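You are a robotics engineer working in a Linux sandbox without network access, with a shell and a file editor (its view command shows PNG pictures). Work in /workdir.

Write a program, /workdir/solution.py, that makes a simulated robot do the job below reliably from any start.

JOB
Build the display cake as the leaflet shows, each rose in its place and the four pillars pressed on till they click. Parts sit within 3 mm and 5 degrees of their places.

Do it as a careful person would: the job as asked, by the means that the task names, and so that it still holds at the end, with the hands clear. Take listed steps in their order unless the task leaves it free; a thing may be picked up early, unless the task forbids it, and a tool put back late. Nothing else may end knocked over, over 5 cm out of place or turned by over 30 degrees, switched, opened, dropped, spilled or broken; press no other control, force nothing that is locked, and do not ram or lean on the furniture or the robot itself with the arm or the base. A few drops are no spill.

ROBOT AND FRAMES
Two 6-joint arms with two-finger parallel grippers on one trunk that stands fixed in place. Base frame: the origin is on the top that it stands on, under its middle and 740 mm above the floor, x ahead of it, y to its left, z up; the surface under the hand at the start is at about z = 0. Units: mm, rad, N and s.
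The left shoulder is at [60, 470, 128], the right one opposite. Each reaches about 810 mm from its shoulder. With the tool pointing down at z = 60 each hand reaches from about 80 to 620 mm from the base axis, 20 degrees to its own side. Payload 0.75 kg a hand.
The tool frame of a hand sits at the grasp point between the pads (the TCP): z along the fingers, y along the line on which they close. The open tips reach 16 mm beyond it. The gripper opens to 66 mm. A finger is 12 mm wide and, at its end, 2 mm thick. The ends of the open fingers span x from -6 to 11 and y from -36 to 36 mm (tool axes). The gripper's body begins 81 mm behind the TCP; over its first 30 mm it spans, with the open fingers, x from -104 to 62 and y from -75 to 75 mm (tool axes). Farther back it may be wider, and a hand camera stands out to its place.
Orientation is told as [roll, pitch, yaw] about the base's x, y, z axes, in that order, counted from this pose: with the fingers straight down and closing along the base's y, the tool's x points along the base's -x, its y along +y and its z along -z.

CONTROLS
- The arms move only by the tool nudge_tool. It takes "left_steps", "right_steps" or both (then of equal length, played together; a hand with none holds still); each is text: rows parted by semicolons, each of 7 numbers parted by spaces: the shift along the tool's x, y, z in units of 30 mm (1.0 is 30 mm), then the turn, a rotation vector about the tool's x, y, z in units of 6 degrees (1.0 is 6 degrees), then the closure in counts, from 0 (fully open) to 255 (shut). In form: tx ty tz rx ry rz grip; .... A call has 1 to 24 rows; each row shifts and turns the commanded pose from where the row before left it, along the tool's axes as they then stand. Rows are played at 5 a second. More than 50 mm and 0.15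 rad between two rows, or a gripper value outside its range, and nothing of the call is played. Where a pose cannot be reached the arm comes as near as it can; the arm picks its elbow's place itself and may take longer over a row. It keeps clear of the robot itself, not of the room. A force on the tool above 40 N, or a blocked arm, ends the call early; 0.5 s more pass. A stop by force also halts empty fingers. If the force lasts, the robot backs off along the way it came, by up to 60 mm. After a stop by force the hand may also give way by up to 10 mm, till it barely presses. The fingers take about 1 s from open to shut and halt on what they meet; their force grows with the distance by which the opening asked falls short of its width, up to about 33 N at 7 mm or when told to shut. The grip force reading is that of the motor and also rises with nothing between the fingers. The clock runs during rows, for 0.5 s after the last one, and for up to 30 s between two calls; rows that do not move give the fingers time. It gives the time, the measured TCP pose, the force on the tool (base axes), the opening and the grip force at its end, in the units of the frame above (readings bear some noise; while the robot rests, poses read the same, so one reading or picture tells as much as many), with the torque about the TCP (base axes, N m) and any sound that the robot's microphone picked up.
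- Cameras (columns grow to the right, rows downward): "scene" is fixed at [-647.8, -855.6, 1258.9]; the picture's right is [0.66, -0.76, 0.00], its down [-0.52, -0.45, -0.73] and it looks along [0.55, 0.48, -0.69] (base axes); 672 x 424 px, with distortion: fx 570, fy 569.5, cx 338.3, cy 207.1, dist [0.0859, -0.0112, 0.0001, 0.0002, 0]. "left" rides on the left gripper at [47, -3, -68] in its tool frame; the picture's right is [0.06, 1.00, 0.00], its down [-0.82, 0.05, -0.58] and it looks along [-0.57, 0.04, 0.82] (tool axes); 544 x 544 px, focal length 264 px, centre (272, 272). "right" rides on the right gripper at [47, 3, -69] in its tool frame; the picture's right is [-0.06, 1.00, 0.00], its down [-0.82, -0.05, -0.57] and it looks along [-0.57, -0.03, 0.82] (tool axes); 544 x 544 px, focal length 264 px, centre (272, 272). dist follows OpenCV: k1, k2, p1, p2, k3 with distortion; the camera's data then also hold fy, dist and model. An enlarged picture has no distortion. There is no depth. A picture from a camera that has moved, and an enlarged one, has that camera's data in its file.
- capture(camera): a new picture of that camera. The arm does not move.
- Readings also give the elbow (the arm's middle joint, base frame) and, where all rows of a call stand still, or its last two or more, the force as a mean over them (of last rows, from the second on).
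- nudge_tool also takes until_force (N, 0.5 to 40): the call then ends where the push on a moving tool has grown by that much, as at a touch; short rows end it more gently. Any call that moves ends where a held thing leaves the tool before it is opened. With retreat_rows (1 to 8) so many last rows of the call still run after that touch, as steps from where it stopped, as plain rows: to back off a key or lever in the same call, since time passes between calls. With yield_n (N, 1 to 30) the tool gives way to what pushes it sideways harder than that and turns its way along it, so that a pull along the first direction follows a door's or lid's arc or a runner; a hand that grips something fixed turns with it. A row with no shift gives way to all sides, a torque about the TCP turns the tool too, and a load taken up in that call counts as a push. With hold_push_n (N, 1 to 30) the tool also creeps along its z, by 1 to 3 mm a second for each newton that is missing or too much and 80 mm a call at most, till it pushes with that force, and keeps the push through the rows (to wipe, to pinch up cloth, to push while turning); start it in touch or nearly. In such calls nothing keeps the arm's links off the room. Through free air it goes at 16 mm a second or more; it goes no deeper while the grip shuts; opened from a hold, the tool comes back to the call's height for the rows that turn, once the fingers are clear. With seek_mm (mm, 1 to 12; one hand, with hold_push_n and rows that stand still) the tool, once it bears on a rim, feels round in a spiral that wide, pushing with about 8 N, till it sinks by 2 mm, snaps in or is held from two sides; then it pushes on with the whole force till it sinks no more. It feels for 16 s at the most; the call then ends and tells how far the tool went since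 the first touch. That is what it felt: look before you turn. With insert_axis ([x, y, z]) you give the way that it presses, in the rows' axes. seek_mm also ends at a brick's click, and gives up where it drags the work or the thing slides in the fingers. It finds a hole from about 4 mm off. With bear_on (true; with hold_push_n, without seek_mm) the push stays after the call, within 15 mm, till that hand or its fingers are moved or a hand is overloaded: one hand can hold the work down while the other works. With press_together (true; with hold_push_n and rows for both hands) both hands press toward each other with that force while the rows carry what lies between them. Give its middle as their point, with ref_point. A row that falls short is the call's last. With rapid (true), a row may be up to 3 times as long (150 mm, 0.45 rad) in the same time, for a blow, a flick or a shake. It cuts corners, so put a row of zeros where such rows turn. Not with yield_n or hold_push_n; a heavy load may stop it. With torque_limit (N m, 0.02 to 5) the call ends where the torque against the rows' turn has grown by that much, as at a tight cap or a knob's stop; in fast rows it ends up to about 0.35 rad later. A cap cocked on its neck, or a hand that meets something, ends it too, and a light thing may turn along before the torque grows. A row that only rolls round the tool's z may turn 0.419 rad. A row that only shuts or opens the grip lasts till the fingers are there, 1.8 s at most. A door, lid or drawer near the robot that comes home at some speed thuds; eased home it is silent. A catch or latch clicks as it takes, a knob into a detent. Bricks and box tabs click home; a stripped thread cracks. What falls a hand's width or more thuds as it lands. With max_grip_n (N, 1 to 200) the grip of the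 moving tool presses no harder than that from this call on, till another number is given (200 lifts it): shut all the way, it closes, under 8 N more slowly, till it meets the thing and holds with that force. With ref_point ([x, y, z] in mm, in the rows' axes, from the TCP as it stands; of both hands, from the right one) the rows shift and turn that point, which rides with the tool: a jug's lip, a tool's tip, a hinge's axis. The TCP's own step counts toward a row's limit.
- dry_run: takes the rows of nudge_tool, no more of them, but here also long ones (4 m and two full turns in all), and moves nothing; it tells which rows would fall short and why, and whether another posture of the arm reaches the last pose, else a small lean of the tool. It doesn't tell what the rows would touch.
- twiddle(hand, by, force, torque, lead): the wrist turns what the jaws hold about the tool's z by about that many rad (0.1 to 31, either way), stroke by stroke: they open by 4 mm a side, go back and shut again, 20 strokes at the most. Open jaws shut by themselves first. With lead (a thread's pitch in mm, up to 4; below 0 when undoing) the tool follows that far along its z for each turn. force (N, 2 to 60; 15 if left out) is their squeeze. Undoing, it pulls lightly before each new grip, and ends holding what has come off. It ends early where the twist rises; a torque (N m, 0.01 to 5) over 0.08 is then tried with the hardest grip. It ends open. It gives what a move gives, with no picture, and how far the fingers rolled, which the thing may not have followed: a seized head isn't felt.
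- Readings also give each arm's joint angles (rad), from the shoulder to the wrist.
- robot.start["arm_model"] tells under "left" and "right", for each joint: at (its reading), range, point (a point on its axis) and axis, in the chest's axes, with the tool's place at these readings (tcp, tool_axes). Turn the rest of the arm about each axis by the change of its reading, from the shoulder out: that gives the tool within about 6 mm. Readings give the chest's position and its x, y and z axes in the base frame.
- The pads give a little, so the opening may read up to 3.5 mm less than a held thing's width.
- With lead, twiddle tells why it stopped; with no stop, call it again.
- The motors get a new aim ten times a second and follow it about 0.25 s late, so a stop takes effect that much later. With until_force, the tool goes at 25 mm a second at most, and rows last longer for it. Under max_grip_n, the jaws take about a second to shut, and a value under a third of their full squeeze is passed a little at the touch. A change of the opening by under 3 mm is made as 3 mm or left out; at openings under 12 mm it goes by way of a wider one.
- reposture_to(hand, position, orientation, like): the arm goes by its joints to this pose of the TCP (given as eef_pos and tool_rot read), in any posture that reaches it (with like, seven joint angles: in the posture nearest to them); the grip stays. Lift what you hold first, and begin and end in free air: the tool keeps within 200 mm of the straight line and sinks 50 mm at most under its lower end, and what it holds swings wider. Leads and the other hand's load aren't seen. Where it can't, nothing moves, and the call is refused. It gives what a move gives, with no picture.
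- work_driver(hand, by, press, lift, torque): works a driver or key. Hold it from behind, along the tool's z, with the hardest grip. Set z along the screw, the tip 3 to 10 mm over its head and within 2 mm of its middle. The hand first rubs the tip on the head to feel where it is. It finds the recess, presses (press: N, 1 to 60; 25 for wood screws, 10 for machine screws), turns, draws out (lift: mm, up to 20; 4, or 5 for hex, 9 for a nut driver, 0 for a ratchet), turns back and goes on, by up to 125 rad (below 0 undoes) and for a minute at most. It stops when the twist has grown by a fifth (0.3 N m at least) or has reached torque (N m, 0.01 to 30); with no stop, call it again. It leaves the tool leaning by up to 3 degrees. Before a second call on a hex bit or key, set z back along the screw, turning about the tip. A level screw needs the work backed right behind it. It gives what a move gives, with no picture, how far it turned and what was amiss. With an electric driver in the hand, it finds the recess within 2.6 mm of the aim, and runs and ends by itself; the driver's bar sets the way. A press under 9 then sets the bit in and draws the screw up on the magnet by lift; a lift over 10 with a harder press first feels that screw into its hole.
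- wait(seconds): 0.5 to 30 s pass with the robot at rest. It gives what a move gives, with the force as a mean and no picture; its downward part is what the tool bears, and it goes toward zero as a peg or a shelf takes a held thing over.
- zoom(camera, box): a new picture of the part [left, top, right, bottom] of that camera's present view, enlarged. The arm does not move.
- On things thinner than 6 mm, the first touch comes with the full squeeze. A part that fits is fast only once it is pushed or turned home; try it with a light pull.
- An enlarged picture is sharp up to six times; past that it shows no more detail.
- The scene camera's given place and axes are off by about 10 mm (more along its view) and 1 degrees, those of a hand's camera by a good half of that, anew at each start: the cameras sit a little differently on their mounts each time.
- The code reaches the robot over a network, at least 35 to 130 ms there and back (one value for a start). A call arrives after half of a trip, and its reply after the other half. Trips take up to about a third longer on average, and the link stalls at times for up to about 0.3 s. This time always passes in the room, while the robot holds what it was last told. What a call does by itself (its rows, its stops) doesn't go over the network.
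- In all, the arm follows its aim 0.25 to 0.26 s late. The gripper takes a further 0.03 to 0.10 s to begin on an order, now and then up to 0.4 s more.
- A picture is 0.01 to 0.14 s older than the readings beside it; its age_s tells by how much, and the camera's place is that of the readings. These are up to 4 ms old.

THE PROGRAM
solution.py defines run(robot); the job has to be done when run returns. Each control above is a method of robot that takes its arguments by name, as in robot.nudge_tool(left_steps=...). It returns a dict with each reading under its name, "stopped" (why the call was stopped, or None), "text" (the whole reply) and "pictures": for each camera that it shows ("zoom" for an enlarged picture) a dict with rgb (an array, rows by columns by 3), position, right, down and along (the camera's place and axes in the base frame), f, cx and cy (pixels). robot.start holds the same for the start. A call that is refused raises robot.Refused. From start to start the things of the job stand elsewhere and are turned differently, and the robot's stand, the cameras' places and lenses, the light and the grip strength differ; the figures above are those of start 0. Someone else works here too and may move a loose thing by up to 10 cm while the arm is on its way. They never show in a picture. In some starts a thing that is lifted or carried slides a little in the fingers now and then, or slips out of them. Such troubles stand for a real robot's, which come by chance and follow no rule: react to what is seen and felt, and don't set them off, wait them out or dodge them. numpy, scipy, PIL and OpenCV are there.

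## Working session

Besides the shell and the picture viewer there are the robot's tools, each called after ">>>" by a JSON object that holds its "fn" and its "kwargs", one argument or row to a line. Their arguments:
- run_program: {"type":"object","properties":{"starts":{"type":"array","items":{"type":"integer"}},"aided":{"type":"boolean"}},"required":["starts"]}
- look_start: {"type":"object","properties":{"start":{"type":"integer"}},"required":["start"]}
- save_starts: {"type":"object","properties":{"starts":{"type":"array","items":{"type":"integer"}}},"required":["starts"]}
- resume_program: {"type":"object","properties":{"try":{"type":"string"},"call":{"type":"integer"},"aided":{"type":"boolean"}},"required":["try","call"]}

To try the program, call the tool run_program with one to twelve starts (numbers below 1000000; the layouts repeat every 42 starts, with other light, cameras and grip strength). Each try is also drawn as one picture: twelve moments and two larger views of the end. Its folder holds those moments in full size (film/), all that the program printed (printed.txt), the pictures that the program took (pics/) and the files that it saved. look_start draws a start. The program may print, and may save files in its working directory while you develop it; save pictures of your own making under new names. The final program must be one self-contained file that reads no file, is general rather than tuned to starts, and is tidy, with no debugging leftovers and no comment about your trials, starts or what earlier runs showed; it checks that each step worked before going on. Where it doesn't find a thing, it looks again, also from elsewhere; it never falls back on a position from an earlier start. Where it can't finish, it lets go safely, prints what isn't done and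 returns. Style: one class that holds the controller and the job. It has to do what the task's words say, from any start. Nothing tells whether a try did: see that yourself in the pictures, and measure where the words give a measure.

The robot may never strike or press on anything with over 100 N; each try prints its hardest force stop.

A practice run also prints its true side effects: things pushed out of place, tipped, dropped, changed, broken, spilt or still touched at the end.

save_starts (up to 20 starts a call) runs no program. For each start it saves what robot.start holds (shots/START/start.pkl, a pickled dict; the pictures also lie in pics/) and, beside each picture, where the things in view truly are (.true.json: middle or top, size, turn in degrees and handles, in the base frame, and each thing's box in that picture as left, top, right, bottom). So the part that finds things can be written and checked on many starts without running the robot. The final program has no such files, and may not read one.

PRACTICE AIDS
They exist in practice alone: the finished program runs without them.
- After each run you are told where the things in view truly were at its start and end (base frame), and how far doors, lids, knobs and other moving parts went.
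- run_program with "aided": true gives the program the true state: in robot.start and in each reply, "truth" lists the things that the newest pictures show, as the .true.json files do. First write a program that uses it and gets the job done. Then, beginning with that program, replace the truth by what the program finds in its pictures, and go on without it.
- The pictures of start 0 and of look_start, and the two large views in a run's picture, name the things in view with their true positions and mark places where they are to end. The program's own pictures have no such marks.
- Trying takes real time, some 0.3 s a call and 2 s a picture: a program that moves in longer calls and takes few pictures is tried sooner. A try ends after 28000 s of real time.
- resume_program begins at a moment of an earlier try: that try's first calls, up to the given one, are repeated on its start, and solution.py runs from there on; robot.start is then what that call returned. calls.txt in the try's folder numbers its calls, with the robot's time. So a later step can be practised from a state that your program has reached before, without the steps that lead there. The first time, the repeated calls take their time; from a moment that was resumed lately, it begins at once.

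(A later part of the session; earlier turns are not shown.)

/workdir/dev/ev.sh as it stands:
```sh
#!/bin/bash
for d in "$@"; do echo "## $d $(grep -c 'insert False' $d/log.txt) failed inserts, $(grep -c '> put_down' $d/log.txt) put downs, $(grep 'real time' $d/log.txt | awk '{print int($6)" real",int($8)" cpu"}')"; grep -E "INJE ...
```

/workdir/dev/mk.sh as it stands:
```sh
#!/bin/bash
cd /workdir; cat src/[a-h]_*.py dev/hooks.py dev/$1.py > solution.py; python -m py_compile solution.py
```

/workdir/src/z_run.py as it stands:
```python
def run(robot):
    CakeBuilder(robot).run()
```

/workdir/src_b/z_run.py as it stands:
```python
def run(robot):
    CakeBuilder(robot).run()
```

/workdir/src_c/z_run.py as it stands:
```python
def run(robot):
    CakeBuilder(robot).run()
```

```bash
cd /workdir && cp final_c.py solution.py; dev/ev.sh runs/040_start*; for r in runs/040_start*; do echo "## $r"; grep -A12 FORCED $r/log.txt | grep -E "FORCED|plan \(|pick|in hand|put_down|inspect" | cut -c1-170 | awk '/FORCED/{n=0} {n++} n<=8' | grep -v "put_down None\|FORCED"; done | head -230
```

```text
## runs/040_start1029 0 failed inserts, 8 put downs, 1973 real 142 cpu
[78 159 v23] prepare True misfit 45.12057046653521
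[534 819 v120] plan None 
[804 1160 v172] plan None 
## runs/040_start1030 0 failed inserts, 11 put downs, 2273 real 151 cpu
[78 154 v23] prepare True misfit 59.95376691293297
[248 440 v60] in hand False 0.13 moved [ 0.  0.  0.  0. -0. -0.] open 28.1
[553 862 v120] not permitted right [ 220.3 -476.4   18.7] tilt 125.5 az -96 head 83.5
[553 862 v120] plan None 
[555 865 v120] not permitted right [ 221.6 -464.5   18.2] tilt 138.5 az -96 head -96.5
[557 866 v120] not permitted right [ 220.7 -472.8   19.4] tilt 148.5 az -96 head -96.5
[773 1140 v158] plan None 
[861 1262 v175] NOTE None ["right hand out of reach, approached as far as the arm can: row 2 (row 2: the arm would meet the robot's body; short by 9.0
[861 1262 v175] GIVE UP right 14.7
[886 1299 v179] not permitted right [ 245.9 -405.7   17.3] tilt 138.7 az -60 head -59.9
[888 1300 v179] not permitted right [ 250.1 -413.    18.5] tilt 148.7 az -60 head -59.9
## runs/040_start1031 0 failed inserts, 8 put downs, 1948 real 139 cpu
[79 148 v23] prepare True misfit 56.014053889346954
[560 782 v119] pick (False, 33.0, 0.1) 
[736 984 v154] plan None 
## runs/040_start1032 0 failed inserts, 8 put downs, 1974 real 142 cpu
[77 156 v23] prepare True misfit 45.19644666580682
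[122 258 v36]   lost pink rose [486.4 321.5  -0. ] tilt 0.1 az 25 head -7.8
[128 271 v38] inspect None 
[134 280 v40] plan None 
[445 670 v103] plan None 
[614 865 v138]   lost pillar [ 86.5 -26.2  13.1] tilt 91.5 az -94 head 88.3
[614 865 v138] spot_near pillar 2 3 [] 2s
[730 1010 v159] plan None 
[837 1142 v178] plan None 
## runs/040_start1029
[126 265 v36] plan ('left', False, 39.59, 54.59, 7.2, 'grip', '[-6.3  2.6 23.1] tilt 49.1 az -23 head -83.4', 'target', '[398.  319.1  20.7] tilt 90.0 az 40 head 130.0') 
[138 286 v37] pick (True, 37.3, 4.6) 
[138 286 v37] > put_down [398.  319.1  20.7] tilt 90.0 az 40 head 130.0
[140 288 v38] in hand True 0.99 moved [-0.7 -1.   0.3  0.3  0.1  0. ] open 37.3
[146 304 v39] in hand True 0.98 moved [ 0.   0.  -0.   0.1 -0.1  0.1] open 37.3
[161 322 v41] inspect [389.4 330.4  17.9] tilt 90.4 az 38 head -144.7 
[223 404 v57] plan ('left', False, 29.96, 44.96, 10.0, 'grip', '[ 7.8  2.4 33.4] tilt 132.3 az -163 head 162.8', 'target', '[487.   86.3  15.5] tilt 90.0 az 120 head -121
[234 420 v58] pick (True, 27.9, 7.4) 
[234 420 v58] > put_down [487.   86.3  15.5] tilt 90.0 az 120 head -121.2
[236 421 v59] in hand True 0.90 moved [-0.3 -0.1 -0.2 -0.9  0.6 -0. ] open 27.9
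[242 433 v60] in hand True 0.43 moved [-6.9  1.5  1.5 -1.7 16.3 -4.2] open 27.9
[257 455 v62] inspect [486.8  81.7  13.9] tilt 89.9 az 122 head 119.4 
[324 550 v78] plan ('left', False, 29.96, 44.96, 7.63, 'grip', '[ 4.3  5.7 34.4] tilt 139.4 az -127 head 88.1', 'target', '[450.5 275.6   1.8] tilt 55.0 az -80 head 28.3'
[340 571 v79] pick (True, 28.1, 7.3) 
[340 571 v79] > put_down [450.5 275.6   1.8] tilt 55.0 az -80 head 28.3
[342 572 v80] in hand True 0.76 moved [ 0.7  0.8  0.1  1.9 -0.2  0.3] open 28.1
[347 580 v81] in hand True 0.99 moved [ 0.1 -0.5  0.1 -1.3 -0.6  0.1] open 28.1
[365 598 v83] inspect [450.3 276.5   1.5] tilt 56.5 az -90 head -89.9 
[436 686 v99] plan ('left', False, 29.96, 44.96, 14.79, 'grip', '[ 2.7 -6.6 34.4] tilt 139.4 az 112 head 76.9', 'target', '[393.1 370.8  15.5] tilt 90.0 az 60 head -30.0'
[448 703 v100] pick (True, 28.1, 6.3) 
[448 703 v100] > put_down [393.1 370.8  15.5] tilt 90.0 az 60 head -30.0
[450 704 v101] in hand True 0.74 moved [ 1.8  8.3  1.5 17.1 -1.6 -4.7] open 28.1
[455 715 v102] in hand True 0.45 moved [-0.5 -1.3  1.4 -2.5  1.8  0. ] open 28.1
[467 733 v104] inspect [384.2 370.1  14.5] tilt 90.3 az 59 head -123.8 
[536 821 v120] plan ('right', True, 17.0, 33.0, 1.2, 'grip', '[-7.7  0.  49.4] tilt 130.0 az 0 head 180.0', 'target', '[359.6  34.   86. ] tilt 0.0 az 82 head 76.0') 
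[548 836 v121] pick (True, 14.8, 33.4) 
[550 837 v122] in hand True 0.98 moved [ 0.4 -0.  -0.2  0.1 -0.8  2.4] open 14.8
[555 848 v123] in hand True 0.94 moved [-0.1  0.1  0.1  0.2  0.5 -0.1] open 14.8
[600 898 v134] plan ('right', False, 19.0, 35.0, 7.94, 'grip', '[-7.1  3.5 42.1] tilt 127.8 az -27 head -153.4', 'target', '[ 248.4 -339.9   12.6] tilt 91.0 az 60 head -1
[612 912 v135] pick (True, 14.6, 33.1) 
[612 912 v135] > put_down [ 248.4 -339.9   12.6] tilt 91.0 az 60 head -120.0
[614 913 v136] in hand True 0.98 moved [  1.1 -17.1   4.2 -29.4   5.   20.6] open 14.6
[620 926 v137] in hand True 0.90 moved [-0.  -0.   0.   0.4  0.2 -0.8] open 14.6
[635 943 v139] inspect [ 251.4 -342.7   12. ] tilt 90.7 az 61 head -119.5 
[702 1028 v153] plan ('right', False, 17.0, 33.0, 7.62, 'grip', '[-7.8  0.  46.4] tilt 143.0 az -0 head -0.0', 'target', '[ 202.5 -350.4   12.6] tilt 91.0 az -40 head 140
[714 1043 v154] pick (True, 14.8, 33.2) 
[714 1043 v154] > put_down [ 202.5 -350.4   12.6] tilt 91.0 az -40 head 140.0
[716 1044 v155] in hand True 0.93 moved [ 0.2 -0.1  0.1 -0.5  0.2 -0. ] open 14.8
[720 1053 v156] in hand True 1.00 moved [ 0.1  0.1 -0.   0.1 -0.1 -0. ] open 14.8
[737 1075 v158] inspect [ 198.8 -352.9   12.3] tilt 91.1 az -40 head 140.3 
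[806 1164 v172] plan ('right', False, 17.0, 33.0, 4.26, 'grip', '[-11.8  -5.5  27. ] tilt 90.0 az 25 head -155.0', 'target', '[ 223.3 -208.1   12.6] tilt 91.0 az 0 head -
[818 1178 v173] pick (True, 14.8, 33.1) 
[818 1178 v173] > put_down [ 223.3 -208.1   12.6] tilt 91.0 az 0 head -92.1
[820 1180 v174] in hand True 0.98 moved [ 0.   0.2  0.5  0.2 -0.   0. ] open 14.8
[824 1186 v175] in hand True 1.00 moved [-0.   0.  -0.   0.1  0.1 -0.2] open 14.8
[838 1202 v177] inspect [ 223.6 -209.2   11.8] tilt 91.1 az -0 head 179.9 
[1036 1445 v223] plan ('left', False, 41.8, 57.8, 3.33, 'grip', '[-3.6 -6.3 22.6] tilt 143.0 az 60 head 60.0', 'target', '[213.5 297.5   0. ] tilt 0.0 az 178 head 120.0')
[1046 1459 v224] pick (True, 40.7, 13.0) 
[1046 1459 v224] > put_down [213.5 297.5   0. ] tilt 0.0 az 178 head 120.0
[1048 1460 v225] in hand True 0.90 moved [ 0.3  0.   1.1  0.1 -0.5 -0.4] open 40.7
[1052 1465 v226] in hand True 0.94 moved [ 0.1 -0.1 -0.  -0.2 -0.2 -0.6] open 40.7
[1066 1482 v228] inspect [213.1 297.1   1.2] tilt 0.2 az -131 head 121.4 
## runs/040_start1030
[126 267 v36] plan ('left', False, 39.59, 54.59, 8.32, 'grip', '[-6.4  3.7 23.8] tilt 54.6 az -30 head -150.2', 'target', '[440.  334.8  20.7] tilt 90.0 az -20 head -4.1'
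[138 285 v37] pick (True, 37.0, 5.8) 
[138 285 v37] > put_down [440.  334.8  20.7] tilt 90.0 az -20 head -4.1
[140 286 v38] in hand True 0.95 moved [-0.   0.3  0.2 -1.9 -0.   0.9] open 37.0
[148 309 v39] in hand True 0.96 moved [-1.  -0.   0.1  0.   3.2  0.4] open 37.0
[164 330 v41] inspect [442.1 345.9  18.6] tilt 90.5 az -21 head 161.9 
[229 411 v57] plan ('left', False, 29.96, 44.96, 10.4, 'grip', '[ 7.1  0.9 34.4] tilt 139.4 az -173 head 151.9', 'target', '[122.6 259.3  15.5] tilt 90.0 az 40 head -50.0
[240 426 v58] pick (True, 28.1, 5.1) 
[240 426 v58] > put_down [122.6 259.3  15.5] tilt 90.0 az 40 head -50.0
[242 428 v59] in hand True 0.71 moved [ 0.   0.3  0.1  0.5 -0.2 -0. ] open 28.1
[248 440 v60] in hand False 0.13 moved [ 0.  0.  0.  0. -0. -0.] open 28.1
[264 462 v62] inspect [123.2 259.4  14.4] tilt 90.6 az 40 head -139.4 
[333 556 v78] plan ('right', False, 29.96, 44.96, 12.37, 'grip', '[ 3.8 -7.2 33.4] tilt 132.3 az 118 head -27.8', 'target', '[ 111.  -166.6   15.5] tilt 90.0 az -60 head 
[347 576 v79] pick (True, 28.3, 6.1) 
[347 576 v79] > put_down [ 111.  -166.6   15.5] tilt 90.0 az -60 head -150.0
[349 577 v80] in hand True 0.93 moved [-1.8 -0.  -0.7 -1.2  1.7  2.3] open 28.3
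[354 591 v81] in hand True 0.91 moved [ 0.2 -0.3 -0.  -0.4 -0.3 -0.1] open 28.3
[369 611 v83] inspect [ 112.5 -167.7   14.8] tilt 90.3 az -60 head 117.7 
[443 710 v99] plan ('left', False, 29.96, 44.96, 14.03, 'grip', '[-0.9  7.1 34.4] tilt 139.4 az -83 head 61.9', 'target', '[217.5 260.9  15.5] tilt 90.0 az -80 head 10.0'
[454 724 v100] pick (True, 28.1, 5.4) 
[454 724 v100] > put_down [217.5 260.9  15.5] tilt 90.0 az -80 head 10.0
[456 725 v101] in hand True 0.89 moved [-1.9 -0.8 -0.7 -0.4  1.1 -1.3] open 28.1
[461 736 v102] in hand True 0.99 moved [ 0.   0.5  0.1  0.7  0.2 -0.6] open 28.1
[475 752 v104] inspect [206.8 258.5  14.1] tilt 89.7 az -80 head -78.4 
[559 870 v120] plan ('right', False, 17.0, 33.0, 4.67, 'grip', '[-12.8  -2.3  36. ] tilt 90.0 az 10 head -170.0', 'target', '[ 182.3 -205.    12.6] tilt 91.0 az -20 head 
[576 891 v121] pick (True, 14.7, 29.3) 
[576 891 v121] > put_down [ 182.3 -205.    12.6] tilt 91.0 az -20 head -115.7
[578 892 v122] in hand True 0.87 moved [-0.1 -0.3 -0.1  0.1  0.2  0.4] open 14.7
[584 904 v123] in hand True 0.84 moved [ 0.1  0.1  0.   0.1 -0.1  0.5] open 14.7
[672 1012 v139] plan ('right', False, 19.0, 35.0, 8.03, 'grip', '[-7.1  3.5 42.1] tilt 127.8 az -27 head -153.4', 'target', '[ 216.  -390.4   12.6] tilt 91.0 az -20 head 
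[686 1029 v140] pick (True, 14.7, 28.7) 
[686 1029 v140] > put_down [ 216.  -390.4   12.6] tilt 91.0 az -20 head 160.0
[688 1030 v141] in hand True 0.95 moved [  0.4 -17.4   5.  -30.    4.9  20.3] open 14.7
[694 1042 v142] in hand True 0.99 moved [ 0.3 -0.2 -0.1 -0.4 -0.8  0.1] open 14.7
[709 1059 v144] inspect [ 217.4 -386.9   12.4] tilt 91.3 az -21 head 156.2 
[775 1142 v158] plan ('right', True, 17.0, 33.0, 2.6, 'grip', '[-8.7  0.  48. ] tilt 120.0 az 0 head 180.0', 'target', '[345.1 -79.7  86. ] tilt 0.0 az -6 head 139.2') 
[787 1160 v159] pick (True, 14.7, 28.9) 
[789 1161 v160] in hand True 0.99 moved [ 0.3 -0.2 -0.4  0.8 -0.4  1.8] open 14.7
[795 1174 v161] in hand True 0.94 moved [-0.5  0.1  0.1  0.3  0.9 -0.1] open 14.7
[836 1227 v172] plan ('right', False, 19.0, 35.0, 8.71, 'grip', '[-7.1  3.5 29.9] tilt 52.2 az -27 head -153.4', 'target', '[ 240.2 -399.3   12.6] tilt 91.0 az -20 head 1
[853 1246 v173] pick (True, 15.0, 28.8) 
[853 1246 v173] > put_down [ 240.2 -399.3   12.6] tilt 91.0 az -20 head 160.0
[855 1248 v174] in hand True 0.99 moved [ 1.3 19.1  7.2 29.1 -5.9 19.8] open 15.0
[860 1260 v175] in hand True 1.00 moved [-0.4  0.4  0.   0.7  0.5 -0. ] open 14.7
[861 1262 v175] > put_down [ 271.3 -449.6   12.6] tilt 91.0 az 120 head -146.3
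[1173 1669 v235] plan ('left', False, 41.8, 57.8, 2.89, 'grip', '[-3.6 -6.3 22.6] tilt 143.0 az 60 head 60.0', 'target', '[452.5 353.5   0. ] tilt 0.0 az -179 head 145.0'
[1184 1683 v236] pick (True, 40.7, 14.1) 
[1184 1683 v236] > put_down [452.5 353.5   0. ] tilt 0.0 az -179 head 145.0
[1186 1684 v237] in hand True 0.87 moved [-0.5  0.3  0.7  0.5  0.4 -0.1] open 40.7
[1190 1690 v238] in hand True 0.89 moved [-0.1  0.2 -0.   0.3  0.1  0. ] open 40.7
[1204 1706 v240] inspect [452.7 353.3   0.9] tilt 0.2 az -172 head 144.6 
## runs/040_start1031
[121 245 v34] plan ('left', False, 39.59, 54.59, 7.69, 'grip', '[-6.4 -2.  22.9] tilt 47.7 az 17 head 162.8', 'target', '[426.1 425.7  20.7] tilt 90.0 az -160 head -165.9
[133 260 v35] pick (True, 37.7, 5.7) 
[133 260 v35] > put_down [426.1 425.7  20.7] tilt 90.0 az -160 head -165.9
[135 262 v36] in hand True 0.94 moved [ 0.2 -0.2  0.3  0.2  2.2 -3. ] open 37.7
[140 272 v37] in hand True 0.87 moved [-0.3 -0.1 -0.  -0.2 -0.3  0.5] open 37.7
[156 289 v39] inspect [424.1 424.8  18.6] tilt 89.6 az -159 head -161.2 
[236 380 v55] plan ('left', False, 29.96, 44.96, 9.01, 'grip', '[ 4.4 -5.7 34.4] tilt 139.4 az 128 head 163.1', 'target', '[413.3 431.2  15.5] tilt 90.0 az -80 head -170.
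[247 395 v56] pick (True, 28.6, 4.5) 
[247 395 v56] > put_down [413.3 431.2  15.5] tilt 90.0 az -80 head -170.0
[249 396 v57] in hand True 0.98 moved [-0.1  0.3  0.  -0.5  0.1 -0. ] open 28.6
[254 408 v58] in hand True 0.95 moved [-0.6  0.3 -0.6  0.2  0.8 -0. ] open 28.6
[270 429 v60] inspect [413.  430.   14.4] tilt 90.1 az -80 head 111.2 
[345 520 v76] plan ('left', False, 29.96, 44.96, 8.25, 'grip', '[ 0.9 -7.1 34.4] tilt 139.4 az 97 head -118.1', 'target', '[291.  414.1   1.8] tilt 55.0 az 20 head -70.0'
[358 534 v77] pick (True, 28.3, 7.6) 
[358 534 v77] > put_down [291.  414.1   1.8] tilt 55.0 az 20 head -70.0
[360 535 v78] in hand True 0.92 moved [ 0.1 -0.3  0.3  0.1 -0.5 -0.3] open 28.3
[365 545 v79] in hand True 0.96 moved [ 0.1  0.4 -0.1  0.1 -0.3 -0.5] open 28.3
[381 561 v81] inspect [290.4 414.2   2.4] tilt 56.7 az 16 head 16.3 
[446 634 v97] plan ('left', False, 29.96, 44.96, 15.3, 'grip', '[ 6.  -5.5 33.4] tilt 132.3 az 137 head 102.8', 'target', '[424.6 124.9  15.5] tilt 90.0 az 100 head 10.0'
[458 647 v98] pick (True, 28.6, 6.5) 
[458 647 v98] > put_down [424.6 124.9  15.5] tilt 90.0 az 100 head 10.0
[460 649 v99] in hand True 0.87 moved [-0.2  0.   0.3  0.6 -0.6 -0. ] open 28.6
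[466 660 v100] in hand True 0.87 moved [ 0.1 -0.   0.2 -0.1 -0.6 -0. ] open 28.6
[481 679 v102] inspect [419.1 124.   14.3] tilt 90.3 az 100 head -82.2 
[556 772 v118] plan ('right', False, 17.0, 33.0, 8.02, 'grip', '[-7.8  0.  37.4] tilt 143.0 az -0 head -0.0', 'target', '[ 249.5 -373.2   12.6] tilt 91.0 az -60 head 120.
[560 782 v119] pick (False, 33.0, 0.1) 
[567 793 v121] inspect [ 307.7 -433.4   12.6] tilt 91.1 az -21 head 159.4 
[569 794 v121] plan ('right', True, 17.0, 33.0, 1.4, 'grip', '[-7.7  0.  49.4] tilt 130.0 az 0 head 180.0', 'target', '[383.2  -3.6  86. ] tilt 0.0 az 25 head 34.8') 
[587 811 v122] pick (True, 14.9, 33.2) 
[589 812 v123] in hand True 0.98 moved [-0.  -0.2  0.1 -0.4 -0.4 -0.5] open 14.9
[595 826 v124] in hand True 0.92 moved [-0.3  0.1  0.1  0.1  0.7 -0.4] open 14.9
[641 872 v135] plan ('right', False, 19.0, 35.0, 8.56, 'grip', '[-7.1  3.5 29.9] tilt 52.2 az -27 head -153.4', 'target', '[ 381.3 -430.5   12.6] tilt 91.0 az 100 head -8
[657 891 v136] pick (True, 14.6, 33.2) 
[657 891 v136] > put_down [ 381.3 -430.5   12.6] tilt 91.0 az 100 head -80.0
[659 892 v137] in hand True 0.99 moved [ 0.5 19.7  5.7 30.5 -5.1 19.9] open 14.6
[663 898 v138] in hand True 0.92 moved [-0.3  0.1 -0.   0.1  0.2 -0.3] open 14.6
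[677 915 v140] inspect [ 386.5 -429.3   11.4] tilt 91.2 az 101 head -79.1 
[738 986 v154] plan ('right', True, 17.0, 33.0, 4.33, 'grip', '[-8.7  0.  41. ] tilt 120.0 az 0 head 180.0', 'target', '[387.9 -77.9  86. ] tilt 0.0 az -40 head 139.9') 
[753 1002 v155] pick (True, 14.9, 33.0) 
[755 1003 v156] in hand True 0.98 moved [ 0.   0.5  0.2  0.4 -0.1  0. ] open 14.9
[761 1014 v157] in hand True 0.89 moved [-0.2 -0.   0.  -0.1  0.3  1.3] open 14.9
[805 1065 v168] plan ('right', False, 19.0, 35.0, 9.56, 'grip', '[-7.1  3.5 33.1] tilt 127.8 az -27 head -153.4', 'target', '[ 208.3 -357.8   12.6] tilt 91.0 az 60 head -
[818 1084 v169] pick (True, 14.8, 33.1) 
[818 1084 v169] > put_down [ 208.3 -357.8   12.6] tilt 91.0 az 60 head -120.0
[820 1085 v170] in hand True 0.98 moved [  0.1 -13.5   2.9 -30.4   5.4  20.1] open 14.8
[825 1097 v171] in hand True 0.76 moved [-0.3  0.1  0.1  0.5  0.6  0.1] open 14.8
[841 1114 v173] inspect [ 207.8 -358.7   12.3] tilt 91.3 az 60 head -117.7 
[1086 1400 v224] plan ('left', False, 41.8, 57.8, 3.15, 'grip', '[ 0.   7.2 22.6] tilt 143.0 az -90 head -90.0', 'target', '[461.2 350.8   0. ] tilt 0.0 az 147 head -135.
[1098 1416 v225] pick (True, 40.9, 13.1) 
[1098 1416 v225] > put_down [461.2 350.8   0. ] tilt 0.0 az 147 head -135.0
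[1100 1417 v226] in hand True 0.95 moved [ 1.5 -0.7  0.4 -0.2 -0.   0.2] open 40.9
[1106 1431 v227] in hand True 1.00 moved [-0.5  0.3  0.1  0.4  0.5 -0. ] open 40.9
[1120 1444 v229] inspect [461.5 350.5   1.2] tilt 0.2 az -119 head 45.3 
## runs/040_start1032
[136 285 v40] plan ('left', False, 37.0, 53.0, 5.7, 'grip', '[-6.1  1.6 22.6] tilt 45.0 az -15 head -15.0', 'target', '[486.9 436.5  20.7] tilt 90.0 az -120 head -30.0') 
[148 298 v41] pick (True, 35.4, 7.8) 
[148 298 v41] > put_down [486.9 436.5  20.7] tilt 90.0 az -120 head -30.0
[150 300 v42] in hand True 0.98 moved [-0.1 -0.1 -0.  -0.1 -0.1  0.8] open 35.4
[155 312 v43] in hand True 0.81 moved [-0.5  0.1  1.   0.6  2.1  0.7] open 35.4
[169 329 v45] inspect [483.3 437.1  20.2] tilt 91.5 az -119 head 60.4 
[237 410 v61] plan ('left', False, 29.96, 44.96, 9.51, 'grip', '[ 4.4  5.7 34.4] tilt 139.4 az -128 head -163.1', 'target', '[375.9 281.4  15.5] tilt 90.0 az 40 head 130.
[248 425 v62] pick (True, 28.1, 3.8) 
[248 425 v62] > put_down [375.9 281.4  15.5] tilt 90.0 az 40 head 130.0
[250 426 v63] in hand True 0.97 moved [-0.2  0.5 -0.4  0.1  0.6  0.1] open 28.1
[255 438 v64] in hand True 0.86 moved [-0.2  0.1  0.  -0.1  0.5 -0. ] open 28.1
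[269 456 v66] inspect [374.  284.1  14.5] tilt 89.8 az 42 head 41.1 
[337 538 v82] plan ('left', False, 29.96, 44.96, 8.02, 'grip', '[ 4.4  5.7 34.4] tilt 139.4 az -128 head -163.1', 'target', '[392.3 409.9   1.8] tilt 55.0 az -20 head 99.
[349 555 v83] pick (True, 27.8, 7.0) 
[349 555 v83] > put_down [392.3 409.9   1.8] tilt 55.0 az -20 head 99.8
[351 556 v84] in hand True 1.00 moved [-0.7  0.2 -0.4 -0.4  0.1  0. ] open 27.8
[357 568 v85] in hand True 1.00 moved [-0.4  0.  -0.2  0.1  0.7  0. ] open 27.8
[375 589 v87] inspect [391.7 407.5   1.8] tilt 56.7 az -41 head -41.3 
[447 673 v103] plan ('left', True, 28.0, 44.0, 3.05, 'grip', '[-2.2  2.2 40.5] tilt 160.0 az -45 head 135.0', 'target', '[234.3 -51.1  66.8] tilt 0.0 az -23 head -105.1')
[456 684 v104] pick (True, 26.2, 8.4) 
[458 685 v105] in hand True 0.92 moved [-0.5 -0.3  0.2  1.1  0.9 -0.3] open 26.2
[463 695 v106] in hand True 0.93 moved [-0.  -0.1 -0.1 -0.   0.2 -0.2] open 26.2
[510 746 v119] plan ('right', False, 17.0, 33.0, 6.06, 'grip', '[-7.8  0.  16.6] tilt 37.0 az 0 head 0.0', 'target', '[ 255.6 -395.5   12.6] tilt 91.0 az 120 head -60.0')
[522 762 v120] pick (True, 20.5, 33.0) 
[522 762 v120] > put_down [ 255.6 -395.5   12.6] tilt 91.0 az 120 head -60.0
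[524 763 v121] in hand True 0.98 moved [ 0.   0.1 -0.6  0.4  0.2  0.1] open 20.5
[528 768 v122] in hand True 0.82 moved [-0.  -0.  -0.1  0.   0.  -0.2] open 20.5
[544 788 v124] inspect [ 251.2 -397.1   11.4] tilt 91.1 az 120 head -60.1 
[623 882 v140] plan ('right', False, 19.0, 35.0, 9.82, 'grip', '[-7.1 -3.5 29.9] tilt 52.2 az 27 head 153.4', 'target', '[ 257.7 -327.7   12.6] tilt 91.0 az 80 head -100.
[642 904 v141] pick (True, 14.9, 32.9) 
[642 904 v141] > put_down [ 257.7 -327.7   12.6] tilt 91.0 az 80 head -100.0
[644 906 v142] in hand True 0.99 moved [  1.2 -16.6   6.4 -28.9  -5.5 -20.6] open 14.9
[648 911 v143] in hand True 0.92 moved [-0.3 -0.2  0.1 -0.2  0.3  0.4] open 14.9
[664 931 v145] inspect [ 262.  -327.9   12.3] tilt 91.3 az 81 head -103.5 
[732 1014 v159] plan ('right', False, 17.0, 33.0, 4.18, 'grip', '[-12.2   4.4  36. ] tilt 90.0 az -20 head -20.0', 'target', '[ 434.7 -323.1   12.6] tilt 91.0 az -120 hea
[742 1026 v160] pick (True, 14.6, 33.2) 
[742 1026 v160] > put_down [ 434.7 -323.1   12.6] tilt 91.0 az -120 head -27.3
[744 1027 v161] in hand True 0.86 moved [-0.1 -0.1 -0.2 -0.2 -0.3 -0.2] open 14.6
[749 1036 v162] in hand True 0.78 moved [ 0.   0.  -0.  -0.  -0.1  0.5] open 14.6
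[765 1053 v164] inspect [ 434.  -323.2   11.4] tilt 91.0 az -120 head 61.6 
[839 1146 v178] plan ('right', False, 17.0, 33.0, 5.34, 'grip', '[-11.8   5.5  36. ] tilt 90.0 az -25 head -25.0', 'target', '[ 348.9 -347.4   12.6] tilt 91.0 az -100 hea
[852 1159 v179] pick (True, 14.9, 32.7) 
[852 1159 v179] > put_down [ 348.9 -347.4   12.6] tilt 91.0 az -100 head -7.9
[854 1160 v180] in hand True 0.87 moved [ 0.1  0.2 -0.2 -0.1 -0.2  1.1] open 14.9
[859 1170 v181] in hand True 0.72 moved [ 0.3  0.1 -0.1  0.2  0.3  0.5] open 14.9
[874 1187 v183] inspect [ 350.1 -348.    11.6] tilt 90.9 az -100 head 78.7 
[1077 1418 v229] plan ('left', False, 41.8, 57.8, 2.98, 'grip', '[ 5.1 -5.1 22.6] tilt 143.0 az 135 head 135.0', 'target', '[424.  245.4   0. ] tilt 0.0 az 6 head 55.0') 
[1090 1433 v230] pick (True, 40.8, 12.4) 
[1090 1433 v230] > put_down [424.  245.4   0. ] tilt 0.0 az 6 head 55.0
[1092 1434 v231] in hand True 0.80 moved [-0.2  0.  -0.3 -0.4  0.2  0.2] open 40.8
[1096 1441 v232] in hand True 0.75 moved [ 0.1  0.1  0.2  0.4  0.  -0.1] open 40.8
[1111 1458 v234] inspect [423.4 245.1   1.3] tilt 0.2 az -107 head 55.4 
```

```bash
cd /workdir && dev/final.sh && cp solution.py final_d.py && rm -rf src_d && cp -r src src_d && dev/mk.sh x12; df -h /workdir | tail -1
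```

```text
1957 lines; long: [] trailing: [] 3 blanks: 0
used once: ['__init__']
no doc: ['__init__', 'residuals']
colours ['pink', 'yellow']
[]
/dev/vda        252G   45G   37G  55% /
```

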